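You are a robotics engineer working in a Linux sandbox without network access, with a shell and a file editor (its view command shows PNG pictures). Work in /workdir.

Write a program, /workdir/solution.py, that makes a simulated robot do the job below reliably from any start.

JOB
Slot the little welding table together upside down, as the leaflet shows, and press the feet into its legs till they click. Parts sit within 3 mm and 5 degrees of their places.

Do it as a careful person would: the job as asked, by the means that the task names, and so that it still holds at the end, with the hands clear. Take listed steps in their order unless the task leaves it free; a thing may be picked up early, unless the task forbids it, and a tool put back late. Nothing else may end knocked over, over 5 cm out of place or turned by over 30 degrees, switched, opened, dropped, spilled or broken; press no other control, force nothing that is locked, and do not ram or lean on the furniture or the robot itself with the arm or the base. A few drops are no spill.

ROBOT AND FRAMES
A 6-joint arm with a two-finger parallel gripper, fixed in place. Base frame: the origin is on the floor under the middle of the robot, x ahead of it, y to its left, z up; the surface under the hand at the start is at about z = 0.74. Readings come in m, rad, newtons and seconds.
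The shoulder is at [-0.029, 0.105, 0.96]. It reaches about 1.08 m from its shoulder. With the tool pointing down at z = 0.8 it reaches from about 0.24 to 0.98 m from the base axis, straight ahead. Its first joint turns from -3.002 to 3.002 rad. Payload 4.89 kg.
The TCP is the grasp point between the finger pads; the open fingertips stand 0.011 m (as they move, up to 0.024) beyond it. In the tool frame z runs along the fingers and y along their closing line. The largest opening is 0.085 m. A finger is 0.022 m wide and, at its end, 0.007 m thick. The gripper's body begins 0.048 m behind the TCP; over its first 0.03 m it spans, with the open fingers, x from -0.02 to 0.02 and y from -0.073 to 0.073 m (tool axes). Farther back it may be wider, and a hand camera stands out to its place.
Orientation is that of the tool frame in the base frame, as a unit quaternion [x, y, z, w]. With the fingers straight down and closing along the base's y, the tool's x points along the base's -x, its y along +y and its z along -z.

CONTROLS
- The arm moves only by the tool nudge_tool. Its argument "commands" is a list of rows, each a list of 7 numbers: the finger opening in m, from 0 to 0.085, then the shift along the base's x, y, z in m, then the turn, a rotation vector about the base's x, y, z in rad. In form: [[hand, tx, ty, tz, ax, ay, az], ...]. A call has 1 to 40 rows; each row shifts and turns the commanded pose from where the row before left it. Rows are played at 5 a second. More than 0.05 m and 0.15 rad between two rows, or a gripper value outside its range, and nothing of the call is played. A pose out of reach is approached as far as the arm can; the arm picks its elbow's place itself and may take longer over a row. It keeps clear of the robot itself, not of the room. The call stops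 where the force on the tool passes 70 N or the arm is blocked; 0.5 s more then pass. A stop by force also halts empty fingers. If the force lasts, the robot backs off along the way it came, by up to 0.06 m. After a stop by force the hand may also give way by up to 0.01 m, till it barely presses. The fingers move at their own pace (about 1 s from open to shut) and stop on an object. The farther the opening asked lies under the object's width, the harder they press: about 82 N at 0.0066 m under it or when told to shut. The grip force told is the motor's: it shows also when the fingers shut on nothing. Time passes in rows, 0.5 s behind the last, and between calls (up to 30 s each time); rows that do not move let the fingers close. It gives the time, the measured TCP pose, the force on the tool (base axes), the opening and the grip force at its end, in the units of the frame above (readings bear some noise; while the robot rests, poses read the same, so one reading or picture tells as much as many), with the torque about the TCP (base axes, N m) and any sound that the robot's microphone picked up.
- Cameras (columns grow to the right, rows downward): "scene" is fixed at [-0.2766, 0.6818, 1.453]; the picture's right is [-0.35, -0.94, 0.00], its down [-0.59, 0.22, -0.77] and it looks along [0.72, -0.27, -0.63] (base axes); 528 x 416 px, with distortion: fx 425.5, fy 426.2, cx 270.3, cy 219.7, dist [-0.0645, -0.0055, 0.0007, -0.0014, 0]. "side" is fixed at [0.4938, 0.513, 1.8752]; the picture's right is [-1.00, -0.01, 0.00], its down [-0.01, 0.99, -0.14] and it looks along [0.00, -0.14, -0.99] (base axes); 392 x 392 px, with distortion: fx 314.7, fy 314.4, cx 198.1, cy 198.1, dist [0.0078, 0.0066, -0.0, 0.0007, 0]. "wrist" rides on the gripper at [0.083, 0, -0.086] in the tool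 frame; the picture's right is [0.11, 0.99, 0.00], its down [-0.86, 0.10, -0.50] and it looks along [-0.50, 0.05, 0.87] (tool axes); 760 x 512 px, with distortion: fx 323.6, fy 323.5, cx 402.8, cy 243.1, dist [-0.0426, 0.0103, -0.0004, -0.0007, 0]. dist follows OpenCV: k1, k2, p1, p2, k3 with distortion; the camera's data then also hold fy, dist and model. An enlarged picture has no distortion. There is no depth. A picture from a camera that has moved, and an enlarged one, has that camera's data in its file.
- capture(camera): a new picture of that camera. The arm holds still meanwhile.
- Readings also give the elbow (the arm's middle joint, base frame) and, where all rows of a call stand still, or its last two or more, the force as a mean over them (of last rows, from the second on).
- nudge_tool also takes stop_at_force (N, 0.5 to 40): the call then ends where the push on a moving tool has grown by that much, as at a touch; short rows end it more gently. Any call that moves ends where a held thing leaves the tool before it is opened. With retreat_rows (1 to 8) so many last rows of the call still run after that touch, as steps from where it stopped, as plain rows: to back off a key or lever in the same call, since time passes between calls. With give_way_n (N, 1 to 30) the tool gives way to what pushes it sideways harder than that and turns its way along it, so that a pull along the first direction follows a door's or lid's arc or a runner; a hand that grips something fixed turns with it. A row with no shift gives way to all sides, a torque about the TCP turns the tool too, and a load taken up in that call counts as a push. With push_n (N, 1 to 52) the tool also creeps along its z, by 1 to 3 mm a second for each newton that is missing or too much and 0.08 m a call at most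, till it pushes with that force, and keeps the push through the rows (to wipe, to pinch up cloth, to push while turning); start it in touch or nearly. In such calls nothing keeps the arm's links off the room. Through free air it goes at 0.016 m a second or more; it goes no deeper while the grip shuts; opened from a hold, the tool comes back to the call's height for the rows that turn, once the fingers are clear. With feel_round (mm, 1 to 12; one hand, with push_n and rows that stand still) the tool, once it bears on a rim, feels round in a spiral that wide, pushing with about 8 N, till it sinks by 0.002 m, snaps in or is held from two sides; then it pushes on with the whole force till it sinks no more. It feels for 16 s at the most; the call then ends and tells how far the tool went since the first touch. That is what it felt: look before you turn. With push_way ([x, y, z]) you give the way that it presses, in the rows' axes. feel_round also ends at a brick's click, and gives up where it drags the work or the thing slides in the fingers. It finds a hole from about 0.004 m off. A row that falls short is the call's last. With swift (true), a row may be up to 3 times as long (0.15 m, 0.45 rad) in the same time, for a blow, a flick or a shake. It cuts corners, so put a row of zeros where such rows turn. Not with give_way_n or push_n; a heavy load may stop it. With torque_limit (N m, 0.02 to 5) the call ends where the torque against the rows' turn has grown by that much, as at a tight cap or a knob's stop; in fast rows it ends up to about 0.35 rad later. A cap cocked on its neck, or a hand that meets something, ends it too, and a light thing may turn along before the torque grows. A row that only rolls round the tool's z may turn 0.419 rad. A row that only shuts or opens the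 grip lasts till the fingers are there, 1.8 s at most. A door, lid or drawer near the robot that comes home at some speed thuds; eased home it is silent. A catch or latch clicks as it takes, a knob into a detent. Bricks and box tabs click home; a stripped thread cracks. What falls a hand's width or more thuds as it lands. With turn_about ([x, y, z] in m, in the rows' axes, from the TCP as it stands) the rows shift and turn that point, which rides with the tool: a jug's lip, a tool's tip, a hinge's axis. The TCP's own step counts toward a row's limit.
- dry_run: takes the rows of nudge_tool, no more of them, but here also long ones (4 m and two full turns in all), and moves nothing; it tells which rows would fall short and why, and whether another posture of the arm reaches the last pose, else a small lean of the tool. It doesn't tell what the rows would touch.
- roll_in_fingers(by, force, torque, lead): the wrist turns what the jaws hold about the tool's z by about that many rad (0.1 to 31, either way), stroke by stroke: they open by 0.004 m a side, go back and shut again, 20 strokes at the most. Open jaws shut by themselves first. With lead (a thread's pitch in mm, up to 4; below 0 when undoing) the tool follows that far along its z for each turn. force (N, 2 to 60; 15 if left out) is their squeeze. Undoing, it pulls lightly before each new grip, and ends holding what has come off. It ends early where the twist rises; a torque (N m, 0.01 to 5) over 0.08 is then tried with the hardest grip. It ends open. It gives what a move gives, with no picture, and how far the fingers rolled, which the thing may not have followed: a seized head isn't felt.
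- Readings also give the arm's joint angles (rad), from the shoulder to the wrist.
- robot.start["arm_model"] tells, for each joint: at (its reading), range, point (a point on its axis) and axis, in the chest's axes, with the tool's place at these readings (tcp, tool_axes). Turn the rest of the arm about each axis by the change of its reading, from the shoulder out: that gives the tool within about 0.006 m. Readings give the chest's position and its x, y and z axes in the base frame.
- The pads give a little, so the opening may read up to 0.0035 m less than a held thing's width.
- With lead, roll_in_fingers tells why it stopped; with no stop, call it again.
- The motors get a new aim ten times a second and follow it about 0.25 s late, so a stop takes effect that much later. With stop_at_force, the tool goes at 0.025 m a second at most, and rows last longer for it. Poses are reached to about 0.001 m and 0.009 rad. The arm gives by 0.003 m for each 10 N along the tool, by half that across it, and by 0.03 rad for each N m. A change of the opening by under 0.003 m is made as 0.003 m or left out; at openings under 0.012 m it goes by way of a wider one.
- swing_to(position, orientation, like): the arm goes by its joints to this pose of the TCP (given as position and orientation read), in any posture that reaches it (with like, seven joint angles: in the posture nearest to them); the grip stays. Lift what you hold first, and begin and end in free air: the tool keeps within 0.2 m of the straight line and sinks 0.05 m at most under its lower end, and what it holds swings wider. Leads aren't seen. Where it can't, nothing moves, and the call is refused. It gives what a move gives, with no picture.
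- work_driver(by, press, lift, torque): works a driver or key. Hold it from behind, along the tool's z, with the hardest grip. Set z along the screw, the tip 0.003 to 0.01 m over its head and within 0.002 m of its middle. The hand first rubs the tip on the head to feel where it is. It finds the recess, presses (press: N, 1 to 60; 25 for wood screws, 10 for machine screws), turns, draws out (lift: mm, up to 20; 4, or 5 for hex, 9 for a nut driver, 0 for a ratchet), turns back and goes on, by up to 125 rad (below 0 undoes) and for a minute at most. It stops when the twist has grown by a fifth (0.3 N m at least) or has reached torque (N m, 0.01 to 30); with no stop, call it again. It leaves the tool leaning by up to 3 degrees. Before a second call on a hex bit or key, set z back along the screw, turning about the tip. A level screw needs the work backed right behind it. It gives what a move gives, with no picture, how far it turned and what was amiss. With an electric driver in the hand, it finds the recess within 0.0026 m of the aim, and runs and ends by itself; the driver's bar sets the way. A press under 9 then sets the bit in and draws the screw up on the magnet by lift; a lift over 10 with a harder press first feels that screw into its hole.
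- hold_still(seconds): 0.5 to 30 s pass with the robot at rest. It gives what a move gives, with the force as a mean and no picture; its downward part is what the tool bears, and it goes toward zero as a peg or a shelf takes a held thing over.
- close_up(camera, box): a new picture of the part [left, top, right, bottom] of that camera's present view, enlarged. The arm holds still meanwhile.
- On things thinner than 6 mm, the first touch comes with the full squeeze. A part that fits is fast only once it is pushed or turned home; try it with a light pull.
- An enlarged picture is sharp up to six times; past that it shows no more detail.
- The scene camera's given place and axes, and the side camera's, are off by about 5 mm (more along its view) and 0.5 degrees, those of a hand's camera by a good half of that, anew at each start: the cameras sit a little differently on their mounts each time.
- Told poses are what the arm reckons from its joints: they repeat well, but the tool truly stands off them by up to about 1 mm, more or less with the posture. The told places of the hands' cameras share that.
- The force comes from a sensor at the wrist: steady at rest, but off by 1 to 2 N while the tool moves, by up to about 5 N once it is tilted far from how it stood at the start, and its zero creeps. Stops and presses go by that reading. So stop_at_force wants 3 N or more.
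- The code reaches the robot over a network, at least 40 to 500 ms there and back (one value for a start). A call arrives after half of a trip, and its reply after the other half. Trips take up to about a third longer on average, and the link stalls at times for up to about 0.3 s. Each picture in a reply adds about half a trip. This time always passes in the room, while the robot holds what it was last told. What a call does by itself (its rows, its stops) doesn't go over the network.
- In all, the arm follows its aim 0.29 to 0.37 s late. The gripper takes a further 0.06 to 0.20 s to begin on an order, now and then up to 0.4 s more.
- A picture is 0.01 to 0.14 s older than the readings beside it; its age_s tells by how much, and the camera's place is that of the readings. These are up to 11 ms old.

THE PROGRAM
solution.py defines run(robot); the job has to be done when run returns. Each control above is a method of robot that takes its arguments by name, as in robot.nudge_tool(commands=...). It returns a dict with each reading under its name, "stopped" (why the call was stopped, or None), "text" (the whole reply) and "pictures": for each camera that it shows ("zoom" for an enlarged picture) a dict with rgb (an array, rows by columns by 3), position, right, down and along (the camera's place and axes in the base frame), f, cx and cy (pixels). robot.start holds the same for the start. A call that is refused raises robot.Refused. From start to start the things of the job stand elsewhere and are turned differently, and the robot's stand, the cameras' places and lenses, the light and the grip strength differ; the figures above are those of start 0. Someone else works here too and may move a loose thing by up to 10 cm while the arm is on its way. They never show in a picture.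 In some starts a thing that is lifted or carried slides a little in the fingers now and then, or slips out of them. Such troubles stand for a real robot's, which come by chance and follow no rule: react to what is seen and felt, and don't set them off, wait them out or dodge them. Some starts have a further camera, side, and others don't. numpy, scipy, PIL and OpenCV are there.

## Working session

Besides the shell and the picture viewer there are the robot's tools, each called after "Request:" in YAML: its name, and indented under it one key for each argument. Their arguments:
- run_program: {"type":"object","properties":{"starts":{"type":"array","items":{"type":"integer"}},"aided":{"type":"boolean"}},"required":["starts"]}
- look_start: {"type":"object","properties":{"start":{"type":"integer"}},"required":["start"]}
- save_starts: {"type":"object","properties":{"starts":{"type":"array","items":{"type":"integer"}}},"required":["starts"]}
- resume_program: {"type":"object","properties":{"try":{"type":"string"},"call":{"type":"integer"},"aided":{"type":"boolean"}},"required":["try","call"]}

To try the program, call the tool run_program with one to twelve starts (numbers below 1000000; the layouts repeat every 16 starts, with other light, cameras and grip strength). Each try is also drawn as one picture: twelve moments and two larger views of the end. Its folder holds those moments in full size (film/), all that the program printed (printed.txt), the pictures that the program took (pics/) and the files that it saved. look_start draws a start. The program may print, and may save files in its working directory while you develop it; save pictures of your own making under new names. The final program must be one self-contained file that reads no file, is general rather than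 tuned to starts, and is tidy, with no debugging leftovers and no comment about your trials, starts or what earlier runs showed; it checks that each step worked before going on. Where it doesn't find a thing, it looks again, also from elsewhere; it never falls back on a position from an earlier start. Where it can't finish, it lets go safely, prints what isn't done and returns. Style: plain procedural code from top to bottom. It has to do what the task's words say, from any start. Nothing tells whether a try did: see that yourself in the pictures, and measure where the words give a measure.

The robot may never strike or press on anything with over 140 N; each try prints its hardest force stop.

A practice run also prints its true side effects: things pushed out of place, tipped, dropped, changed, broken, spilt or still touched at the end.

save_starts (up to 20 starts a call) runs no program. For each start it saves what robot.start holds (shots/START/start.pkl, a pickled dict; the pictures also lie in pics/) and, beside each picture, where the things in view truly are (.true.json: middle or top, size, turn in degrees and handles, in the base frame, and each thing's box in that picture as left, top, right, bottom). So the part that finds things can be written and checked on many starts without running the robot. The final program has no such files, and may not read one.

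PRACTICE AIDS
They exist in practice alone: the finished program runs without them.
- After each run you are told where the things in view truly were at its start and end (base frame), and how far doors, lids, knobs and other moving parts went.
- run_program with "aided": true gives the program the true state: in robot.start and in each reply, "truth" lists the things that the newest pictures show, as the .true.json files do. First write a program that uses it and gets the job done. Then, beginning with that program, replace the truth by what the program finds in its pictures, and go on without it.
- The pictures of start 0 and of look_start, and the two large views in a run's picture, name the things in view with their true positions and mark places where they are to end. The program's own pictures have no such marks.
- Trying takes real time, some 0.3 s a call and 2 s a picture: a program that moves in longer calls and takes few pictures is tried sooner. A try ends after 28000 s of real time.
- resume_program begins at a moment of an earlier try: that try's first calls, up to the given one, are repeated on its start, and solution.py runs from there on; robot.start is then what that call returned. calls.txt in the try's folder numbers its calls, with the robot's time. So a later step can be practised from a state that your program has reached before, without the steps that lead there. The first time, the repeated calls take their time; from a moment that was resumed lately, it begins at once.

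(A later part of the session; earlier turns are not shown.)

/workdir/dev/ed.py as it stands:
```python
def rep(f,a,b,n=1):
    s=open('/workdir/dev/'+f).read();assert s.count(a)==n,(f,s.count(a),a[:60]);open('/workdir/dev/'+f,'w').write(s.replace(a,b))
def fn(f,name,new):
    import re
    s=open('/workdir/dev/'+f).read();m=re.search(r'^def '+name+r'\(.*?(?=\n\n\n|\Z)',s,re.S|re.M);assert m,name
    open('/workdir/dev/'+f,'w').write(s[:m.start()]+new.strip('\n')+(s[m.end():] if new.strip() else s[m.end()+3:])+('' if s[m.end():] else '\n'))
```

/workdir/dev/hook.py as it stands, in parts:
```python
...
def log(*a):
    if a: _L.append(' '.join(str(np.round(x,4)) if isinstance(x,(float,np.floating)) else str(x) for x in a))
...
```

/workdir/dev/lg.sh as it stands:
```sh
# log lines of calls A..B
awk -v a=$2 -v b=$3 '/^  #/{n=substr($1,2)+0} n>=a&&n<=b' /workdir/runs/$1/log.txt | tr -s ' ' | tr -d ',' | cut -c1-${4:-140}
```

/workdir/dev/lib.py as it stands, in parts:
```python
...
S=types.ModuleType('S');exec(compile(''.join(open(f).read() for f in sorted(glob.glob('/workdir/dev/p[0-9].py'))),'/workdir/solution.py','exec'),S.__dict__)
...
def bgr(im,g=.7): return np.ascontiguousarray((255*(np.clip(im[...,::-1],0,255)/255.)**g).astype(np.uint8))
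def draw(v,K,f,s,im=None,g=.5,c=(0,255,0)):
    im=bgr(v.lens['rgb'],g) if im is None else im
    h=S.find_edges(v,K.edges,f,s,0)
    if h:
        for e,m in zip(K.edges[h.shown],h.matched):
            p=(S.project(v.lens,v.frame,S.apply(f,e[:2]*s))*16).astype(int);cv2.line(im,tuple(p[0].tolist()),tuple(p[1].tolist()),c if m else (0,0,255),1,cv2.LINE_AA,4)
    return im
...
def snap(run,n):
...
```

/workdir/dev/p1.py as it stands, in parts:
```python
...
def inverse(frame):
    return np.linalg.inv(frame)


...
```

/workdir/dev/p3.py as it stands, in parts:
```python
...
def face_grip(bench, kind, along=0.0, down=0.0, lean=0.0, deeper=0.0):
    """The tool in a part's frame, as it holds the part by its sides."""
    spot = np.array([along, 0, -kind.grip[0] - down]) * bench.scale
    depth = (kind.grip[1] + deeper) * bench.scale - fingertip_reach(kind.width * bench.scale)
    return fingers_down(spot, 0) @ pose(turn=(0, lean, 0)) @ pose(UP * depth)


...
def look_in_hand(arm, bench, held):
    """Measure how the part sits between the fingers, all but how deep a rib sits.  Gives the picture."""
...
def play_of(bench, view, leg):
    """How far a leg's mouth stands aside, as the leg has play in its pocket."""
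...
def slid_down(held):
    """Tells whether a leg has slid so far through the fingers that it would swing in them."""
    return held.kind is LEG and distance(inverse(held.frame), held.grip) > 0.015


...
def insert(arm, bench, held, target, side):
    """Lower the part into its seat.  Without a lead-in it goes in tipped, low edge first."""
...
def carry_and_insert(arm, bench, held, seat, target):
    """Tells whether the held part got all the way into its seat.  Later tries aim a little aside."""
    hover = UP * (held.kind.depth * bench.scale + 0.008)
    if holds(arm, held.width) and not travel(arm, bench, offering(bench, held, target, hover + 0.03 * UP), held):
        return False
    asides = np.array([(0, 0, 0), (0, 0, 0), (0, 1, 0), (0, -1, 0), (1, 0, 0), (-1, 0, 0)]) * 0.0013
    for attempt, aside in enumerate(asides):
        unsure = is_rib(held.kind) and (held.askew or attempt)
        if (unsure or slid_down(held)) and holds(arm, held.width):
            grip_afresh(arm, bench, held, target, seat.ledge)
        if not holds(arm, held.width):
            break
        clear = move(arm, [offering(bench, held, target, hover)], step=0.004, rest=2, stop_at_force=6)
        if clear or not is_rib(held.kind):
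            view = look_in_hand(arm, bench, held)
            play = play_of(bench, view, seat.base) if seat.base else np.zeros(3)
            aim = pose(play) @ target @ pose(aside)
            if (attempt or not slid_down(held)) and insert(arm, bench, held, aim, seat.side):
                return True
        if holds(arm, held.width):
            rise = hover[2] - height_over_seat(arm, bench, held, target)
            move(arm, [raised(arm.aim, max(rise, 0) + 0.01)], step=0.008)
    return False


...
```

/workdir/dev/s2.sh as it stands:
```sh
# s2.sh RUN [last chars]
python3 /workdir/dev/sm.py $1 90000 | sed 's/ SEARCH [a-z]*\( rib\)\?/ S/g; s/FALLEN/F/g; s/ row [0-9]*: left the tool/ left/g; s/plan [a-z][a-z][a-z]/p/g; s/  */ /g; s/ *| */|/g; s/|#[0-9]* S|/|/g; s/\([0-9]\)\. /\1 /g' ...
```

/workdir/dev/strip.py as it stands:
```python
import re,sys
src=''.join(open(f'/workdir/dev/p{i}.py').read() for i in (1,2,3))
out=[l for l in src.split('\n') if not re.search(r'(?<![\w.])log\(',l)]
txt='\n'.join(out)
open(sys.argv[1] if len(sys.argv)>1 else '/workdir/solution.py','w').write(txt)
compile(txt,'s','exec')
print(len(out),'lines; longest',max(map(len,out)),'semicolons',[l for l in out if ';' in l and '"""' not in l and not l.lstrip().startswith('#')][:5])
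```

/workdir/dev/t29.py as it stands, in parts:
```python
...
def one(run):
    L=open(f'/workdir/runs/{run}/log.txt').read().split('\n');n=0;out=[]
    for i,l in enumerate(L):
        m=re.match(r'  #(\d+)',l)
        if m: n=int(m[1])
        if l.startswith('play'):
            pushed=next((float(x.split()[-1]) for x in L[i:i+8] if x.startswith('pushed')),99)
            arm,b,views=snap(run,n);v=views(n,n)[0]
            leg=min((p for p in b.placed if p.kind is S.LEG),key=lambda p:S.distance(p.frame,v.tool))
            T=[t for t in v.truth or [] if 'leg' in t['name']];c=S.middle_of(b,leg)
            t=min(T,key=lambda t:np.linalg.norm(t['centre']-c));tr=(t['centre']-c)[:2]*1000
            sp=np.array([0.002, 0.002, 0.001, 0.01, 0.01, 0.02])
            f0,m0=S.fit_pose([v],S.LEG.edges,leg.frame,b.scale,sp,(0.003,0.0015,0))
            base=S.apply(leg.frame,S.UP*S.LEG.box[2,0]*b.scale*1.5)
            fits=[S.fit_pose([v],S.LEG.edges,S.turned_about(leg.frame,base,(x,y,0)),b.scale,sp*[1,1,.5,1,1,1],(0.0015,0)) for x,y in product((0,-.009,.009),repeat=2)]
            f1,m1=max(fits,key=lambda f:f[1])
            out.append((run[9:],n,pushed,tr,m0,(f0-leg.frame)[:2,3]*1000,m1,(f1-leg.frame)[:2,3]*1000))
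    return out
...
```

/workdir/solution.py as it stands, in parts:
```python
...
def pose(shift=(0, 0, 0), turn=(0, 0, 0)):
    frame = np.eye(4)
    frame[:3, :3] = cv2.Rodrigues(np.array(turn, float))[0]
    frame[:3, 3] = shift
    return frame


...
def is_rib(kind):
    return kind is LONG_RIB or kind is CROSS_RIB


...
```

Request:
run_program:
  starts: [351,352,353,354,355,356,357,358,359,360,361,362]
  aided: true

```text
start 351: the program ran to its end; ended at 1208 s after 482 calls; force stops 0; side effects: none; picture: runs/041_start351/film.png
truly, at the start (base frame, m): long rib middle [0.225, 0.659, 0.764], turned -46.0 degrees; cross rib middle [0.628, 0.328, 0.768], turned -46.0 degrees; table leg middle [0.227, 0.872, 0.795], turned -73.0 degrees; long rib middle [0.255, 0.688, 0.764], turned -46.0 degrees; cross rib middle [0.657, 0.298, 0.768], turned -46.0 degrees; table leg middle [0.325, 0.824, 0.795], turned -47.0 degrees; long rib middle [0.285, 0.716, 0.764], turned -46.0 degrees; cross rib middle [0.685, 0.268, 0.768], turned -46.0 degrees; table leg middle [0.388, 0.774, 0.795], turned -33.0 degrees; long rib middle [0.315, 0.745, 0.764], turned -46.0 degrees; cross rib middle [0.714, 0.238, 0.768], turned -46.0 degrees; table leg middle [0.444, 0.71, 0.795], turned -40.0 degrees; rubber foot middle [0.41, 0.431, 0.75], turned 166.0 degrees; rubber foot middle [0.475, 0.327, 0.75], turned -11.0 degrees; rubber foot middle [0.567, 0.349, 0.75], turned 7.0 degrees; rubber foot middle [0.743, 0.489, 0.75], turned -118.0 degrees
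truly, at the end (base frame, m): long rib middle [0.484, 0.49, 0.759], turned 134.0 degrees; cross rib middle [0.463, 0.58, 0.763], turned -46.0 degrees; table leg middle [0.498, 0.635, 0.804], turned -136.0 degrees; long rib middle [0.462, 0.468, 0.759], turned 134.0 degrees; cross rib middle [0.441, 0.603, 0.763], turned -46.0 degrees; table leg middle [0.407, 0.547, 0.804], turned -46.0 degrees; long rib middle [0.553, 0.557, 0.759], turned 134.0 degrees; cross rib middle [0.574, 0.467, 0.763], turned -46.0 degrees; table leg middle [0.54, 0.412, 0.804], turned -46.0 degrees; long rib middle [0.576, 0.579, 0.759], turned 134.0 degrees; cross rib middle [0.596, 0.445, 0.763], turned -46.0 degrees; table leg middle [0.631, 0.501, 0.804], turned -46.0 degrees; rubber foot middle [0.54, 0.412, 0.864], turned 173.0 degrees; rubber foot middle [0.631, 0.501, 0.864], turned 6.0 degrees; rubber foot middle [0.498, 0.635, 0.864], turned -36.0 degrees; rubber foot middle [0.407, 0.547, 0.864], turned -119.0 degrees
A part slipped out of the fingers.
A part slipped out of the fingers.

start 352: the program ran to its end; ended at 1022 s after 415 calls; force stops 0; side effects: none; picture: runs/041_start352/film.png
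truly, at the start (base frame, m): long rib middle [0.299, 0.649, 0.767], turned -56.0 degrees; cross rib middle [0.64, 0.256, 0.771], turned -56.0 degrees; table leg middle [0.451, 0.839, 0.799], turned -50.0 degrees; long rib middle [0.336, 0.668, 0.767], turned -56.0 degrees; cross rib middle [0.663, 0.221, 0.771], turned -56.0 degrees; table leg middle [0.538, 0.771, 0.799], turned -72.0 degrees; long rib middle [0.369, 0.696, 0.767], turned -56.0 degrees; cross rib middle [0.687, 0.186, 0.771], turned -56.0 degrees; table leg middle [0.484, 0.71, 0.799], turned -99.0 degrees; long rib middle [0.4, 0.725, 0.767], turned -56.0 degrees; cross rib middle [0.711, 0.151, 0.771], turned -56.0 degrees; table leg middle [0.538, 0.716, 0.799], turned -90.0 degrees; rubber foot middle [0.57, 0.106, 0.753], turned -139.0 degrees; rubber foot middle [0.848, 0.292, 0.753], turned -128.0 degrees; rubber foot middle [0.468, 0.272, 0.753], turned -39.0 degrees; rubber foot middle [0.883, 0.201, 0.753], turned -137.0 degrees
truly, at the end (base frame, m): long rib middle [0.569, 0.412, 0.762], turned 145.0 degrees; cross rib middle [0.531, 0.497, 0.766], turned -35.0 degrees; table leg middle [0.555, 0.559, 0.807], turned -35.0 degrees; long rib middle [0.551, 0.385, 0.762], turned 146.0 degrees; cross rib middle [0.505, 0.515, 0.766], turned -35.0 degrees; table leg middle [0.482, 0.453, 0.807], turned -34.0 degrees; long rib middle [0.624, 0.491, 0.762], turned 146.0 degrees; cross rib middle [0.663, 0.406, 0.766], turned -35.0 degrees; table leg middle [0.639, 0.345, 0.807], turned -35.0 degrees; long rib middle [0.643, 0.518, 0.762], turned 145.0 degrees; cross rib middle [0.689, 0.388, 0.766], turned -35.0 degrees; table leg middle [0.713, 0.451, 0.807], turned -125.0 degrees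; rubber foot middle [0.482, 0.453, 0.868], turned -73.0 degrees; rubber foot middle [0.639, 0.345, 0.868], turned -83.0 degrees; rubber foot middle [0.713, 0.451, 0.868], turned 6.0 degrees; rubber foot middle [0.555, 0.559, 0.868], turned -78.0 degrees

start 353: the program ran to its end; ended at 976 s after 457 calls; force stops 0; side effects: none; picture: runs/041_start353/film.png
truly, at the start (base frame, m): long rib middle [0.27, 0.598, 0.76], turned -55.0 degrees; cross rib middle [0.616, 0.21, 0.764], turned -55.0 degrees; table leg middle [0.438, 0.809, 0.792], turned -50.0 degrees; long rib middle [0.305, 0.623, 0.76], turned -55.0 degrees; cross rib middle [0.64, 0.175, 0.764], turned -55.0 degrees; table leg middle [0.555, 0.648, 0.792], turned -36.0 degrees; long rib middle [0.34, 0.647, 0.76], turned -55.0 degrees; cross rib middle [0.664, 0.14, 0.764], turned -55.0 degrees; table leg middle [0.455, 0.711, 0.792], turned -61.0 degrees; long rib middle [0.375, 0.671, 0.76], turned -55.0 degrees; cross rib middle [0.688, 0.105, 0.764], turned -55.0 degrees; table leg middle [0.487, 0.602, 0.792], turned -25.0 degrees; rubber foot middle [0.831, 0.131, 0.745], turned 149.0 degrees; rubber foot middle [0.82, 0.035, 0.745], turned 169.0 degrees; rubber foot middle [0.482, 0.121, 0.745], turned -173.0 degrees; rubber foot middle [0.714, 0.312, 0.745], turned 83.0 degrees
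truly, at the end (base frame, m): long rib middle [0.547, 0.385, 0.755], turned 141.0 degrees; cross rib middle [0.514, 0.474, 0.759], turned -39.0 degrees; table leg middle [0.695, 0.414, 0.8], turned -39.0 degrees; long rib middle [0.527, 0.36, 0.755], turned 141.0 degrees; cross rib middle [0.489, 0.494, 0.759], turned -39.0 degrees; table leg middle [0.614, 0.312, 0.8], turned -39.0 degrees; long rib middle [0.608, 0.462, 0.755], turned 142.0 degrees; cross rib middle [0.641, 0.373, 0.759], turned -38.0 degrees; table leg middle [0.543, 0.535, 0.8], turned -39.0 degrees; long rib middle [0.628, 0.487, 0.755], turned 141.0 degrees; cross rib middle [0.666, 0.353, 0.759], turned -38.0 degrees; table leg middle [0.461, 0.434, 0.8], turned -39.0 degrees; rubber foot middle [0.461, 0.434, 0.862], turned -155.0 degrees; rubber foot middle [0.695, 0.414, 0.862], turned -133.0 degrees; rubber foot middle [0.614, 0.312, 0.862], turned -122.0 degrees; rubber foot middle [0.543, 0.535, 0.862], turned 89.0 degrees

start 354: the program ran to its end; ended at 915 s after 413 calls; force stops 0; side effects: none; picture: runs/041_start354/film.png
truly, at the start (base frame, m): long rib middle [0.196, 0.709, 0.758], turned -47.0 degrees; cross rib middle [0.592, 0.373, 0.762], turned -47.0 degrees; table leg middle [0.246, 0.914, 0.79], turned -56.0 degrees; long rib middle [0.228, 0.738, 0.758], turned -47.0 degrees; cross rib middle [0.621, 0.341, 0.762], turned -47.0 degrees; table leg middle [0.4, 0.917, 0.79], turned -9.0 degrees; long rib middle [0.26, 0.768, 0.758], turned -47.0 degrees; cross rib middle [0.65, 0.309, 0.762], turned -47.0 degrees; table leg middle [0.382, 0.849, 0.79], turned -46.0 degrees; long rib middle [0.292, 0.797, 0.758], turned -47.0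 degrees; cross rib middle [0.68, 0.278, 0.762], turned -47.0 degrees; table leg middle [0.426, 0.762, 0.79], turned -58.0 degrees; rubber foot middle [0.42, 0.421, 0.743], turned 118.0 degrees; rubber foot middle [0.702, 0.448, 0.743], turned -92.0 degrees; rubber foot middle [0.465, 0.322, 0.743], turned 35.0 degrees; rubber foot middle [0.819, 0.414, 0.743], turned 174.0 degrees
truly, at the end (base frame, m): long rib middle [0.48, 0.497, 0.752], turned 158.0 degrees; cross rib middle [0.422, 0.573, 0.756], turned -22.0 degrees; table leg middle [0.383, 0.518, 0.798], turned -22.0 degrees; long rib middle [0.468, 0.467, 0.752], turned 158.0 degrees; cross rib middle [0.392, 0.585, 0.756], turned -22.0 degrees; table leg middle [0.432, 0.641, 0.798], turned -21.0 degrees; long rib middle [0.517, 0.59, 0.752], turned 158.0 degrees; cross rib middle [0.575, 0.513, 0.756], turned -22.0 degrees; table leg middle [0.615, 0.568, 0.798], turned -22.0 degrees; long rib middle [0.529, 0.62, 0.752], turned 158.0 degrees; cross rib middle [0.605, 0.501, 0.756], turned -22.0 degrees; table leg middle [0.565, 0.446, 0.798], turned -21.0 degrees; rubber foot middle [0.615, 0.568, 0.861], turned 147.0 degrees; rubber foot middle [0.383, 0.518, 0.861], turned -48.0 degrees; rubber foot middle [0.565, 0.446, 0.861], turned 79.0 degrees; rubber foot middle [0.432, 0.641, 0.861], turned -144.0 degrees

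start 355: the program ran to its end; ended at 1067 s after 418 calls; force stops 0; side effects: none; picture: runs/041_start355/film.png
truly, at the start (base frame, m): long rib middle [0.383, 0.67, 0.776], turned -50.0 degrees; cross rib middle [0.763, 0.314, 0.78], turned -50.0 degrees; table leg middle [0.56, 0.885, 0.807], turned -32.0 degrees; long rib middle [0.416, 0.697, 0.776], turned -50.0 degrees; cross rib middle [0.79, 0.281, 0.78], turned -50.0 degrees; table leg middle [0.637, 0.818, 0.807], turned -54.0 degrees; long rib middle [0.448, 0.724, 0.776], turned -50.0 degrees; cross rib middle [0.817, 0.249, 0.78], turned -50.0 degrees; table leg middle [0.576, 0.789, 0.807], turned -54.0 degrees; long rib middle [0.48, 0.751, 0.776], turned -50.0 degrees; cross rib middle [0.844, 0.217, 0.78], turned -50.0 degrees; table leg middle [0.599, 0.668, 0.807], turned -48.0 degrees; rubber foot middle [0.57, 0.334, 0.761], turned -73.0 degrees; rubber foot middle [0.832, 0.1, 0.761], turned -52.0 degrees; rubber foot middle [0.87, 0.175, 0.761], turned 162.0 degrees; rubber foot middle [0.864, 0.42, 0.761], turned -74.0 degrees
truly, at the end (base frame, m): long rib middle [0.623, 0.427, 0.771], turned 158.0 degrees; cross rib middle [0.567, 0.501, 0.775], turned -22.0 degrees; table leg middle [0.753, 0.496, 0.815], turned -112.0 degrees; long rib middle [0.612, 0.398, 0.771], turned 158.0 degrees; cross rib middle [0.537, 0.513, 0.775], turned -22.0 degrees; table leg middle [0.576, 0.566, 0.815], turned -112.0 degrees; long rib middle [0.659, 0.517, 0.771], turned 158.0 degrees; cross rib middle [0.715, 0.442, 0.775], turned -22.0 degrees; table leg middle [0.529, 0.447, 0.815], turned -21.0 degrees; long rib middle [0.67, 0.546, 0.771], turned 158.0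 degrees; cross rib middle [0.744, 0.431, 0.775], turned -22.0 degrees; table leg middle [0.706, 0.378, 0.815], turned -112.0 degrees; rubber foot middle [0.706, 0.378, 0.876], turned -116.0 degrees; rubber foot middle [0.529, 0.447, 0.876], turned 24.0 degrees; rubber foot middle [0.576, 0.566, 0.876], turned -98.0 degrees; rubber foot middle [0.753, 0.496, 0.876], turned -22.0 degrees

start 356: the program ran to its end; ended at 1023 s after 412 calls; force stops 0; side effects: none; picture: runs/041_start356/film.png
truly, at the start (base frame, m): long rib middle [0.196, 0.73, 0.774], turned -47.0 degrees; cross rib middle [0.596, 0.391, 0.777], turned -47.0 degrees; table leg middle [0.223, 0.927, 0.803], turned -57.0 degrees; long rib middle [0.225, 0.757, 0.774], turned -47.0 degrees; cross rib middle [0.623, 0.362, 0.777], turned -47.0 degrees; table leg middle [0.473, 0.929, 0.803], turned -49.0 degrees; long rib middle [0.254, 0.784, 0.774], turned -47.0 degrees; cross rib middle [0.65, 0.334, 0.777], turned -47.0 degrees; table leg middle [0.335, 0.82, 0.803], turned -51.0 degrees; long rib middle [0.282, 0.811, 0.774], turned -47.0 degrees; cross rib middle [0.677, 0.305, 0.777], turned -47.0 degrees; table leg middle [0.53, 0.745, 0.803], turned -32.0 degrees; rubber foot middle [0.824, 0.341, 0.76], turned -166.0 degrees; rubber foot middle [0.615, 0.455, 0.76], turned 96.0 degrees; rubber foot middle [0.667, 0.602, 0.76], turned -115.0 degrees; rubber foot middle [0.46, 0.381, 0.76], turned -51.0 degrees
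truly, at the end (base frame, m): long rib middle [0.397, 0.559, 0.769], turned -99.0 degrees; cross rib middle [0.454, 0.626, 0.773], turned -99.0 degrees; table leg middle [0.516, 0.63, 0.811], turned -9.0 degrees; long rib middle [0.368, 0.564, 0.769], turned -99.0 degrees; cross rib middle [0.459, 0.655, 0.773], turned -99.0 degrees; table leg middle [0.398, 0.65, 0.811], turned -9.0 degrees; long rib middle [0.487, 0.544, 0.769], turned -99.0 degrees; cross rib middle [0.43, 0.478, 0.773], turned -99.0 degrees; table leg middle [0.368, 0.473, 0.811], turned -9.0 degrees; long rib middle [0.516, 0.54, 0.769], turned -99.0 degrees; cross rib middle [0.425, 0.449, 0.773], turned -99.0 degrees; table leg middle [0.487, 0.454, 0.811], turned -99.0 degrees; rubber foot middle [0.487, 0.454, 0.868], turned 162.0 degrees; rubber foot middle [0.398, 0.65, 0.868], turned -127.0 degrees; rubber foot middle [0.368, 0.473, 0.868], turned -80.0 degrees; rubber foot middle [0.516, 0.63, 0.868], turned -10.0 degrees

start 357: the program ran to its end; ended at 838 s after 394 calls; force stops 0; side effects: none; picture: runs/041_start357/film.png
truly, at the start (base frame, m): long rib middle [0.071, 0.681, 0.76], turned -40.0 degrees; cross rib middle [0.509, 0.394, 0.763], turned -40.0 degrees; table leg middle [0.169, 0.957, 0.79], turned -55.0 degrees; long rib middle [0.097, 0.712, 0.76], turned -40.0 degrees; cross rib middle [0.54, 0.368, 0.763], turned -40.0 degrees; table leg middle [0.239, 0.867, 0.79], turned -65.0 degrees; long rib middle [0.123, 0.742, 0.76], turned -40.0 degrees; cross rib middle [0.571, 0.343, 0.763], turned -40.0 degrees; table leg middle [0.371, 0.771, 0.79], turned -44.0 degrees; long rib middle [0.149, 0.773, 0.76], turned -40.0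 degrees; cross rib middle [0.602, 0.317, 0.763], turned -40.0 degrees; table leg middle [0.317, 0.753, 0.79], turned -39.0 degrees; rubber foot middle [0.633, 0.583, 0.746], turned -156.0 degrees; rubber foot middle [0.598, 0.198, 0.746], turned -37.0 degrees; rubber foot middle [0.776, 0.358, 0.746], turned 147.0 degrees; rubber foot middle [0.603, 0.488, 0.746], turned -82.0 degrees
truly, at the end (base frame, m): long rib middle [0.382, 0.584, 0.755], turned -175.0 degrees; cross rib middle [0.462, 0.544, 0.758], turned 5.0 degrees; table leg middle [0.289, 0.592, 0.798], turned 5.0 degrees; long rib middle [0.38, 0.614, 0.755], turned -175.0 degrees; cross rib middle [0.492, 0.546, 0.758], turned 5.0 degrees; table leg middle [0.473, 0.607, 0.798], turned -85.0 degrees; long rib middle [0.39, 0.491, 0.755], turned -175.0 degrees; cross rib middle [0.309, 0.531, 0.758], turned 5.0 degrees; table leg middle [0.3, 0.469, 0.798], turned -85.0 degrees; long rib middle [0.392, 0.461, 0.755], turned -175.0 degrees; cross rib middle [0.279, 0.529, 0.758], turned 5.0 degrees; table leg middle [0.483, 0.485, 0.798], turned -85.0 degrees; rubber foot middle [0.289, 0.592, 0.856], turned -90.0 degrees; rubber foot middle [0.3, 0.469, 0.856], turned -33.0 degrees; rubber foot middle [0.473, 0.607, 0.856], turned 143.0 degrees; rubber foot middle [0.483, 0.485, 0.856], turned -106.0 degrees

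start 358: the program ran to its end; ended at 1090 s after 525 calls; force stops 0; side effects: none; picture: runs/041_start358/film.png
truly, at the start (base frame, m): long rib middle [0.226, 0.58, 0.763], turned -49.0 degrees; cross rib middle [0.613, 0.23, 0.767], turned -49.0 degrees; table leg middle [0.451, 0.824, 0.794], turned -67.0 degrees; long rib middle [0.257, 0.607, 0.763], turned -49.0 degrees; cross rib middle [0.641, 0.199, 0.767], turned -49.0 degrees; table leg middle [0.439, 0.727, 0.794], turned -44.0 degrees; long rib middle [0.288, 0.634, 0.763], turned -49.0 degrees; cross rib middle [0.668, 0.168, 0.767], turned -49.0 degrees; table leg middle [0.384, 0.66, 0.794], turned -73.0 degrees; long rib middle [0.32, 0.661, 0.763], turned -49.0 degrees; cross rib middle [0.686, 0.129, 0.767], turned -48.0 degrees; table leg middle [0.446, 0.625, 0.794], turned -32.0 degrees; rubber foot middle [0.77, 0.269, 0.748], turned -151.0 degrees; rubber foot middle [0.832, 0.019, 0.748], turned 121.0 degrees; rubber foot middle [0.44, 0.243, 0.748], turned 28.0 degrees; rubber foot middle [0.877, 0.402, 0.748], turned 24.0 degrees
truly, at the end (base frame, m): long rib middle [0.453, 0.398, 0.758], turned 123.0 degrees; cross rib middle [0.45, 0.491, 0.761], turned -57.0 degrees; table leg middle [0.495, 0.539, 0.802], turned -57.0 degrees; long rib middle [0.426, 0.381, 0.758], turned 123.0 degrees; cross rib middle [0.433, 0.517, 0.761], turned -57.0 degrees; table leg middle [0.491, 0.311, 0.802], turned -57.0 degrees; long rib middle [0.532, 0.45, 0.758], turned 123.0 degrees; cross rib middle [0.535, 0.359, 0.761], turned -57.0 degrees; table leg middle [0.597, 0.38, 0.802], turned -57.0 degrees; long rib middle [0.559, 0.467, 0.758], turned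 123.0 degrees; cross rib middle [0.552, 0.332, 0.761], turned -57.0 degrees; table leg middle [0.389, 0.47, 0.802], turned -57.0 degrees; rubber foot middle [0.491, 0.311, 0.862], turned -134.0 degrees; rubber foot middle [0.389, 0.47, 0.862], turned 157.0 degrees; rubber foot middle [0.597, 0.38, 0.862], turned 43.0 degrees; rubber foot middle [0.495, 0.539, 0.862], turned -24.0 degrees

start 359: the program ran to its end; ended at 952 s after 448 calls; force stops 0; side effects: none; picture: runs/041_start359/film.png
truly, at the start (base frame, m): long rib middle [0.241, 0.714, 0.774], turned -49.0 degrees; cross rib middle [0.629, 0.357, 0.777], turned -49.0 degrees; table leg middle [0.314, 0.957, 0.801], turned -89.0 degrees; long rib middle [0.269, 0.739, 0.774], turned -49.0 degrees; cross rib middle [0.654, 0.329, 0.777], turned -49.0 degrees; table leg middle [0.447, 0.848, 0.801], turned -35.0 degrees; long rib middle [0.297, 0.763, 0.774], turned -49.0 degrees; cross rib middle [0.678, 0.301, 0.777], turned -49.0 degrees; table leg middle [0.501, 0.805, 0.801], turned -89.0 degrees; long rib middle [0.325, 0.788, 0.774], turned -49.0 degrees; cross rib middle [0.703, 0.273, 0.777], turned -49.0 degrees; table leg middle [0.384, 0.635, 0.801], turned -64.0 degrees; rubber foot middle [0.726, 0.509, 0.761], turned 89.0 degrees; rubber foot middle [0.467, 0.333, 0.761], turned -66.0 degrees; rubber foot middle [0.628, 0.14, 0.761], turned -37.0 degrees; rubber foot middle [0.844, 0.268, 0.761], turned 150.0 degrees
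truly, at the end (base frame, m): long rib middle [0.536, 0.56, 0.769], turned 157.0 degrees; cross rib middle [0.487, 0.627, 0.772], turned -24.0 degrees; table leg middle [0.498, 0.684, 0.809], turned -113.0 degrees; long rib middle [0.524, 0.534, 0.769], turned 157.0 degrees; cross rib middle [0.462, 0.638, 0.772], turned -24.0 degrees; table leg middle [0.452, 0.58, 0.809], turned -23.0 degrees; long rib middle [0.57, 0.638, 0.769], turned 157.0 degrees; cross rib middle [0.617, 0.571, 0.772], turned -24.0 degrees; table leg middle [0.653, 0.617, 0.809], turned -114.0 degrees; long rib middle [0.581, 0.664, 0.769], turned 157.0 degrees; cross rib middle [0.643, 0.56, 0.772], turned -24.0 degrees; table leg middle [0.608, 0.513, 0.809], turned -23.0 degrees; rubber foot middle [0.608, 0.513, 0.862], turned 134.0 degrees; rubber foot middle [0.452, 0.58, 0.862], turned -27.0 degrees; rubber foot middle [0.498, 0.684, 0.862], turned 25.0 degrees; rubber foot middle [0.653, 0.617, 0.862], turned -155.0 degrees

start 360: the program ran to its end; ended at 983 s after 418 calls; force stops 0; side effects: none; picture: runs/041_start360/film.png
truly, at the start (base frame, m): long rib middle [0.262, 0.612, 0.771], turned -46.0 degrees; cross rib middle [0.663, 0.275, 0.775], turned -46.0 degrees; table leg middle [0.48, 0.833, 0.8], turned -38.0 degrees; long rib middle [0.29, 0.639, 0.771], turned -46.0 degrees; cross rib middle [0.69, 0.247, 0.775], turned -46.0 degrees; table leg middle [0.394, 0.774, 0.8], turned -70.0 degrees; long rib middle [0.319, 0.666, 0.771], turned -46.0 degrees; cross rib middle [0.717, 0.218, 0.775], turned -46.0 degrees; table leg middle [0.483, 0.627, 0.8], turned -48.0 degrees; long rib middle [0.347, 0.694, 0.771], turned -46.0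 degrees; cross rib middle [0.745, 0.19, 0.775], turned -46.0 degrees; table leg middle [0.612, 0.625, 0.8], turned -93.0 degrees; rubber foot middle [0.503, 0.723, 0.758], turned 157.0 degrees; rubber foot middle [0.512, 0.274, 0.758], turned -154.0 degrees; rubber foot middle [0.773, 0.486, 0.758], turned 153.0 degrees; rubber foot middle [0.744, 0.416, 0.758], turned -2.0 degrees
truly, at the end (base frame, m): long rib middle [0.545, 0.39, 0.766], turned 173.0 degrees; cross rib middle [0.476, 0.444, 0.77], turned -7.0 degrees; table leg middle [0.469, 0.505, 0.808], turned -7.0 degrees; long rib middle [0.541, 0.361, 0.766], turned 173.0 degrees; cross rib middle [0.447, 0.447, 0.77], turned -7.0 degrees; table leg middle [0.455, 0.387, 0.808], turned -97.0 degrees; long rib middle [0.556, 0.48, 0.766], turned 173.0 degrees; cross rib middle [0.624, 0.426, 0.77], turned -7.0 degrees; table leg middle [0.632, 0.365, 0.808], turned -97.0 degrees; long rib middle [0.559, 0.509, 0.766], turned 173.0 degrees; cross rib middle [0.654, 0.422, 0.77], turned -7.0 degrees; table leg middle [0.646, 0.484, 0.808], turned -97.0 degrees; rubber foot middle [0.632, 0.365, 0.865], turned 95.0 degrees; rubber foot middle [0.646, 0.484, 0.865], turned 174.0 degrees; rubber foot middle [0.455, 0.387, 0.865], turned 121.0 degrees; rubber foot middle [0.469, 0.505, 0.865], turned 85.0 degrees

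start 361: the program ran to its end; ended at 1127 s after 557 calls; force stops 0; side effects: none; picture: runs/041_start361/film.png
truly, at the start (base frame, m): long rib middle [0.289, 0.676, 0.759], turned -44.0 degrees; cross rib middle [0.703, 0.349, 0.762], turned -44.0 degrees; table leg middle [0.399, 0.872, 0.786], turned -68.0 degrees; long rib middle [0.315, 0.702, 0.759], turned -44.0 degrees; cross rib middle [0.722, 0.316, 0.762], turned -45.0 degrees; table leg middle [0.409, 0.81, 0.786], turned -48.0 degrees; long rib middle [0.34, 0.729, 0.759], turned -44.0 degrees; cross rib middle [0.756, 0.298, 0.762], turned -44.0 degrees; table leg middle [0.426, 0.759, 0.786], turned -38.0 degrees; long rib middle [0.366, 0.755, 0.759], turned -44.0 degrees; cross rib middle [0.783, 0.272, 0.762], turned -44.0 degrees; table leg middle [0.452, 0.648, 0.786], turned -80.0 degrees; rubber foot middle [0.817, 0.525, 0.746], turned 32.0 degrees; rubber foot middle [0.447, 0.481, 0.746], turned 29.0 degrees; rubber foot middle [0.757, 0.508, 0.746], turned -88.0 degrees; rubber foot middle [0.927, 0.457, 0.746], turned -81.0 degrees
truly, at the end (base frame, m): long rib middle [0.542, 0.497, 0.754], turned -57.0 degrees; cross rib middle [0.539, 0.579, 0.757], turned -57.0 degrees; table leg middle [0.484, 0.56, 0.794], turned -57.0 degrees; long rib middle [0.519, 0.482, 0.754], turned -57.0 degrees; cross rib middle [0.523, 0.603, 0.757], turned -57.0 degrees; table leg middle [0.671, 0.481, 0.794], turned -57.0 degrees; long rib middle [0.613, 0.544, 0.754], turned -57.0 degrees; cross rib middle [0.616, 0.462, 0.757], turned -57.0 degrees; table leg middle [0.577, 0.419, 0.794], turned -57.0 degrees; long rib middle [0.636, 0.559, 0.754], turned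 -57.0 degrees; cross rib middle [0.631, 0.438, 0.757], turned -57.0 degrees; table leg middle [0.577, 0.622, 0.794], turned -57.0 degrees; rubber foot middle [0.577, 0.622, 0.847], turned 44.0 degrees; rubber foot middle [0.577, 0.419, 0.847], turned 24.0 degrees; rubber foot middle [0.671, 0.481, 0.847], turned -114.0 degrees; rubber foot middle [0.484, 0.56, 0.847], turned -68.0 degrees
A part slipped out of the fingers.

start 362: the program ran to its end; ended at 1381 s after 562 calls; force stops 0; side effects: none; picture: runs/041_start362/film.png
truly, at the start (base frame, m): long rib middle [0.341, 0.67, 0.763], turned -42.0 degrees; cross rib middle [0.765, 0.368, 0.767], turned -42.0 degrees; table leg middle [0.346, 0.885, 0.794], turned -49.0 degrees; long rib middle [0.369, 0.701, 0.763], turned -42.0 degrees; cross rib middle [0.796, 0.339, 0.767], turned -42.0 degrees; table leg middle [0.457, 0.804, 0.794], turned -24.0 degrees; long rib middle [0.398, 0.732, 0.763], turned -42.0 degrees; cross rib middle [0.827, 0.311, 0.767], turned -42.0 degrees; table leg middle [0.489, 0.761, 0.794], turned -26.0 degrees; long rib middle [0.426, 0.763, 0.763], turned -42.0 degrees; cross rib middle [0.858, 0.282, 0.767], turned -42.0 degrees; table leg middle [0.533, 0.75, 0.794], turned -31.0 degrees; rubber foot middle [1.024, 0.359, 0.748], turned -129.0 degrees; rubber foot middle [0.917, 0.404, 0.748], turned 127.0 degrees; rubber foot middle [0.619, 0.394, 0.748], turned 117.0 degrees; rubber foot middle [0.933, 0.235, 0.748], turned -166.0 degrees
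truly, at the end (base frame, m): long rib middle [0.621, 0.528, 0.758], turned 129.0 degrees; cross rib middle [0.608, 0.621, 0.762], turned -51.0 degrees; table leg middle [0.649, 0.674, 0.803], turned -51.0 degrees; long rib middle [0.596, 0.508, 0.758], turned 129.0 degrees; cross rib middle [0.588, 0.646, 0.762], turned -51.0 degrees; table leg middle [0.548, 0.593, 0.803], turned -51.0 degrees; long rib middle [0.696, 0.589, 0.758], turned 129.0 degrees; cross rib middle [0.709, 0.495, 0.762], turned -51.0 degrees; table leg middle [0.769, 0.523, 0.803], turned 39.0 degrees; long rib middle [0.721, 0.608, 0.758], turned 129.0 degrees; cross rib middle [0.728, 0.471, 0.762], turned -51.0 degrees; table leg middle [0.669, 0.443, 0.803], turned -52.0 degrees; rubber foot middle [0.649, 0.674, 0.863], turned -111.0 degrees; rubber foot middle [0.548, 0.593, 0.863], turned 150.0 degrees; rubber foot middle [0.669, 0.443, 0.863], turned 160.0 degrees; rubber foot middle [0.769, 0.523, 0.863], turned -136.0 degrees
```

```bash
cd /workdir; sh dev/s2.sh 041 2000 | sed 's/|#[0-9]* FELT[^|]*//; s/|#[0-9]* END[^|]*//g; s/|#[0-9]* DONE//; s/|#[0-9]* NOCLICK[^|]*/|NC/g; s/041_start//' | cut -c1-480
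```

```text
351 plans 18 grip 47.5 clicks 4|#60 REGRIP 19.48|#110 left|#110 LOST long rib 0.08|#125 CHECK 0.23 -0.82 -0.49 -1.38 -0.4 -25.5 -9.9 90.|#135 F 0.82 -0.9 -0.2 0.6 90.|#141 EDGE -3.64|#145 left|#145 SHIFTED False 0|#154 MOVED|#160 F 0.92 -0.7 0.8 -0.3 90.|#166 EDGE -5.99|#173 TIPPED 0.00|#177 REGRIP 12.08|#195 p 0.99 0.1 -1|#413 MOVED|#419 CHECK 0.89 -0.35 -0.27 0.73 -1 -0.6 1.3 0.|#482 FINAL 1 1.6 1.3 0 
352 plans 16 grip 82.4 clicks 4|#210 CHECK 0.83 -0.39 -0.26 0.5 -1.4 -0.1 0.7 0.|#240 CHECK 0.93 -0.79 -0.13 0.11 -1.3 -0.1 0.7 0.|#415 FINAL 1.1 1.5 0.8 0 
353 plans 17 grip 91.2 clicks 4|#224 look cro 1.0 0.2 0.7 3.2|#234 CHECK 0.92 -0.91 0.33 0.07 -0.8 0.7 0.6 0.|#457 FINAL 0.8 0.8 0.6 0 
354 plans 16 grip 87.2 clicks 4|#104 RIM -0.1 0.5 8.9|#107 REGRIP -0.18|#230 look leg 1.0 2.2 -0.7 1.6|#413 FINAL 1 0.5 0.9 0 
355 plans 16 grip 73.5 clicks 4|#418 FINAL 0.5 1 1.2 1 
356 plans 16 grip 56.0 clicks 4|#253 NEWLEG 0.45 0.91 0.86 0.65 0|#308 hand leg 1.08 x-5.1 z0.8 p-55 T4.0 -0.1 1.1 0.0|#329 CHECK 0.91 1.24 -0.42 1.03 0.3 -0.1 1.2 0.|#412 FINAL 0.7 1.2 1.8 0 
357 plans 16 grip 37.6 clicks 4|#394 FINAL 1.8 0.9 0.6 0 
358 plans 17 grip 42.5 clicks 4|#146 look cro 0.0 3.2 -0.0 -0.3|#148 look cro 0.0 0.0 0.0 0.0|#150 look cro 0.0 0.0 0.0 0.0|NC|NC|NC|NC|#525 FINAL 1.6 1.3 1.2 0 
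359 plans 16 grip 46.4 clicks 4|#125 pushed lon 2.3635|#139 NEWLEG 0.3 0.78 0.85 0.65 0|#176 pushed lon 2.5291|#210 NEWLEG 0.7 0.31 0.85 0.69 0|#235 NEWLEG 0.68 0.28 0.85 0.65 0|#266 pushed cro 2.2377|#448 FINAL 0.8 1.1 1 0 
360 plans 16 grip 95.7 clicks 4|#418 FINAL 0.9 1.1 1.4 0 
361 plans 19 grip 86.3 clicks 4|#215 left|#215 STUCK False|#225 MOVED|#225 p 0.72 0.0 -66|#243 LEVER True|#260 look cro 0.0 0.0 -0.0 0.0|#262 look cro 0.0 0.0 -0.0 0.0|#264 look cro 0.0 0.0 -0.0 0.0|NC|#412 look foo 0.8 -2.5 0.8 1.0|#416 MOVED|#422 CHECK 0.88 -0.58 -0.51 1.62 -0.7 -0.5 2 0.|NC|#557 FINAL 1.6 1.6 1.1 0 
362 plans 18 grip 35.3 clicks 4|#160 look cro 0.0 0.0 -0.0 0.0|#162 look cro 0.0 0.0 -0.0 0.0|#164 look cro 0.0 0.0 -0.0 0.0|#188 pushed cro 16.7637|#191 REGRIP 0.00|#199 pushed cro 17.6923|#202 REGRIP 1.00|#210 pushed cro 16.494|#213 REGRIP -0.19|#221 pushed cro 16.9644|#224 REGRIP 0.20|#232 pushed cro 16.6629|#235 REGRIP 0.09|#243 pushed cro 16.4642|#244 PUTBACK cross rib 0.09|#261 F 0.87 0.2 0 -0.1 5.|#272 REGRIP 0.15|#483 pushed foo 2.0046|#513 pushed foo 2.0854|#562 FINA
```

```bash
cd /workdir; sh dev/lg.sh 041_start362 176 283 110 | grep -v '^ #' | grep -v REGRIP | head -36; sh dev/lg.sh 041_start362 185 188 130 | grep '^ #';  sh dev/lg.sh 041_start362 199 199 130 | grep '^ #'; sh dev/lg.sh 041_start362 232 232 130 | grep '^ #'; sh dev/lg.sh 041_start362 243 243 130 | grep '^ #'
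```

```text
look 0.875 [-0.02 -0.15 0.26]
carry cross rib 0.1155 0
inhand 1.0 [-13.89 0.02 0. ] [0. 0. 0.25] T [14.6 -0.3 0.6 0. ]
pushed 0 0 16.7637
inhand 1.0 [-13.48 -0.09 -0. ] [ 0. 0. -1.55] T [26.5 -0.3 0.3 1. ]
pushed 0 0 17.6923
inhand 1.0 [-12.25 -0.1 0. ] [-0. -0. -0.02] T [38. -0.3 0.6 0. ]
pushed 0 0 16.494
inhand 0.74 [-0. -0.09 0. ] [-0. 0. -0.74] T [37.4 0.3 0.7 0. ]
pushed 0 0 16.9644
inhand 0.74 [-0. 0.06 0. ] [0. 0. 0.29] T [36.5 -0.5 0.6 0. ]
pushed 0 0 16.6629
inhand 0.74 [-0. 0.04 -0. ] [-0. 0. 0.01] T [37.2 -0.1 0.6 0. ]
pushed 0 0 16.4642
PUTBACK cross rib 0.0958
carry cross rib 0.0956 0
plate 1.0 [ 0.08 -0. 0. ] 0.0804
SEARCH cross rib
FALLEN 0.877 [ 0.2 0. -0.1 5. ]
PLAN cross rib [ 1.8 737.17 339.43 781.95 0. -21.17]
look 0.9661 [-0.49 0.08 0.1 ]
carry cross rib 0.1153 -0.025
inhand 0.74 [-0. -0.03 0. ] [-0. 0. -0.62] T [-1.1 -0.5 0.4 0. ]
pushed 0 0 -0.1633
 #185 513.6 10 [0.6088 0.6215 0.8208] [-0.1 -0.4 -1.5] [0.06 0.01 0.0] 0.0039 32.6 
 #186 picture
 #187 516.2 3 [0.5976 0.6129 0.8202] [-0.3 -0.4 -1.7] [0.1 -0.04 0.0] 0.0039 32.4 
 #188 520.6 27 [0.5983 0.6128 0.7961] [0.2 0.1 -0.5] [0.1 -0.07 0.0] 0.0039 32.2 stopped in row 18: F r 
 #199 545.6 27 [0.5984 0.6128 0.7969] [-0.8 -1.3 1.1] [0.26 -0.09 0.04] 0.0039 32.2 stopped in row 17: F r 
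 #232 619.6 27 [0.6079 0.6206 0.7959] [-0.4 -1.3 1.2] [0.09 0.14 0.02] 0.0039 32.3 stopped in row 18: F r 
 #243 643.5 27 [0.6101 0.6219 0.7962] [-0.8 0.5 1.2] [0.13 -0.21 -0.04] 0.0039 32.2 stopped in row 18: F r 
```

```bash
cd /workdir/dev; cat > t30.py <<'E'
from lib import *
import re
tot=0
for d in sorted(glob.glob('/workdir/runs/0[34]*_start*')):
    if not os.path.exists(d+'/log.txt'): continue
    kind='';n=0;prev=''
    for l in open(d+'/log.txt'):
        m=re.match(r'  #(\d+)',l)
        if m: n=int(m[1])
        if l.startswith('PLAN'): kind=l[5:10];prev=''
        if l.startswith(('TIPPED','REGRIP')): prev+=l[0]
        if l.startswith('inhand') and kind in('long ','cross') and 'T [' in l:
            x=[float(v) for v in re.findall(r'-?\d+\.?\d*(?:e-?\d+)?',l)];tot+=1
            if abs(x[1])>2 or abs(x[7])>2.2: print(d[14:].replace('_start',' '),n,kind[0],prev,'m%.2f d%.0f T%.0f'%(x[0],x[1],x[7]),end=' | ')
print(tot)
arm,b,views=snap('041_start362',186);v=views(186,186)[0]
f=v.tool@S.inverse(S.face_grip(b,S.CROSS_RIB))
cv2.imwrite('a.png',np.vstack([bgr(v.lens['rgb'],.5)[60:330],draw(v,S.CROSS_RIB,f,b.scale)[60:330]]))
E
python3 t30.py
```

```text
031 201 163 c  m1.08 d-1 T2 | 031 217 289 c  m0.74 d-3 T2 | 031 217 300 c R m1.15 d3 T-0 | 034 311 282 c  m1.01 d-1 T2 | 034 311 293 c R m1.15 d2 T-0 | 034 313 105 l  m0.92 d3 T-3 | 034 313 118 l R m0.83 d-3 T-0 | 034 315 194 c R m0.74 d2 T-0 | 037 324 144 l RR m1.15 d0 T-3 | 037 324 157 l RRR m1.15 d-1 T-3 | 037 324 170 l RRRR m1.15 d1 T-6 | 037 324 183 l RRRRR m1.08 d1 T-9 | 037 328 117 l  m0.90 d6 T-8 | 037 328 128 l R m1.00 d-7 T-1 | 037 328 268 c  m1.00 d-6 T6 | 037 328 279 c R m0.74 d-0 T5 | 037 328 290 c RR m0.74 d-0 T6 | 037 328 301 c RRR m0.74 d-0 T5 | 037 328 312 c RRRR m0.74 d-0 T4 | 037 328 323 c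 RRRRR m0.74 d-0 T5 | 037 332 143 c  m1.15 d2 T-2 | 038 337 145 l RRRRR m0.83 d4 T-0 | 040 343 197 c  m1.00 d-4 T3 | 040 343 208 c R m1.00 d4 T-0 | 040 346 54 l  m1.00 d7 T-7 | 040 346 67 l R m0.75 d-13 T6 | 040 346 80 l RR m1.00 d6 T-1 | 040 350 138 l R m0.75 d8 T-6 | 040 350 149 l RR m1.00 d11 T-17 | 040 350 162 l RRR m0.88 d12 T-28 | 040 350 175 l RRRR m0.94 d9 T-7 | 040 350 188 l RRRRR m0.75 d7 T-4 | 040 350 225 l R m0.82 d2 T0 | 041 354 100 l  m0.92 d9 T-9 | 041 354 113 l R m0.90 d-10 T0 | 041 362 186 c  m1.00 d-14 T15 | 041 362 197 c R m1.00 d-13 T26 | 041 362 208 c RR m1.00 d-12 T38 | 041 362 219 c RRR m0.74 d-0 T37 | 041 362 230 c RRRR m0.74 d-0 T36 | 041 362 241 c RRRRR m0.74 d-0 T37 | 593
```

View /workdir/dev/a.png

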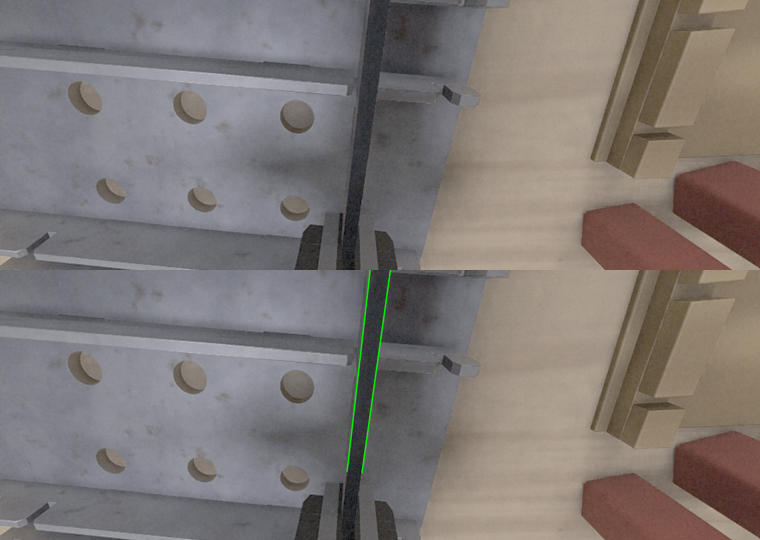

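```bash
cd /workdir/dev; cat > t31.py <<'E'
from lib import *
import re,collections
G=collections.defaultdict(list)
for d in sorted(glob.glob('/workdir/runs/0[234]*_start*')):
    if not os.path.exists(d+'/log.txt') or d[14:17]<'023': continue
    kind='';prev=''
    for l in open(d+'/log.txt'):
        if l.startswith('PLAN'): kind=l[5:8];prev='';looks=0
        if l.startswith(('TIPPED','REGRIP')): prev+=l[0]
        if l.startswith('inhand') and 'T [' in l and kind:
            x=[float(v) for v in re.findall(r'-?\d+\.?\d*(?:e-?\d+)?',l)];looks+=1
            if looks==1 and len(x)==11: G[kind,prev].append(x)
for k,X in sorted(G.items()):
    X=np.array(X);print(k,len(X),*[f"{'xyz'[i]} before {np.percentile(abs(X[:,1+i]+X[:,7+i]),[50,95,100]).round(1)} after {np.percentile(abs(X[:,7+i]),[50,95,100]).round(1)}" for i in (0,1)])
E
python3 t31.py
```

```text
('cro', '') 370 x before [0.4 1.3 2.1] after [ 0.4  1.4 14.6] y before [0.3 1.2 2. ] after [0.4 1.2 1.9]
('cro', 'R') 10 x before [ 0.9  7.3 11.2] after [ 0.4  9.1 13.9] y before [0.2 0.7 0.9] after [0.2 1.  1.3]
('cro', 'TR') 3 x before [0.3 1.7 1.8] after [0.3 1.2 1.3] y before [0.3 0.4 0.4] after [0.3 0.4 0.4]
('foo', '') 374 x before [0.4 1.3 2.3] after [0.4 1.4 5.1] y before [0.3 1.1 2.2] after [0.4 1.3 2.3]
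('leg', '') 375 x before [0.5 1.7 4.9] after [0.4 1.6 4.1] y before [0.3 1.1 1.9] after [0.3 1.2 2. ]
('lon', '') 367 x before [0.4 1.3 4.4] after [0.5 1.5 9. ] y before [0.3 0.9 1.3] after [0.4 1.1 1.6]
('lon', 'R') 6 x before [0.5 1.9 2.3] after [0.4 1.  1.2] y before [0.2 0.4 0.4] after [0.2 0.4 0.4]
('lon', 'TR') 12 x before [1.1 3.1 3.2] after [0.6 2.9 3.3] y before [0.4 0.6 0.7] after [0.4 1.  1.1]
```

```bash
cd /workdir/dev; python3 - <<'E'
from ed import *
rep('p3.py','''        if clear or not is_rib(held.kind):
            view = look_in_hand(arm, bench, held)
            play = play_of(bench, view, seat.base) if seat.base else np.zeros(3)
            aim = pose(play) @ target @ pose(aside)
            if (attempt or not slid_down(held)) and insert(arm, bench, held, aim, seat.side):
''','''        if clear or not is_rib(held.kind):
            aim = target @ pose(aside)
            if held.askew or attempt > 1 or not is_rib(held.kind):
                view = look_in_hand(arm, bench, held)
                if seat.base:
                    aim = pose(play_of(bench, view, seat.base)) @ aim
            if (attempt or not slid_down(held)) and insert(arm, bench, held, aim, seat.side):
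''')
E
cd ..; python3 dev/strip.py; cp solution.py dev/clean_042.txt
```

```text
1761 lines; longest 117 semicolons ['    Its outlines in the first view give guesses; the other views tell their height and slope.']
```

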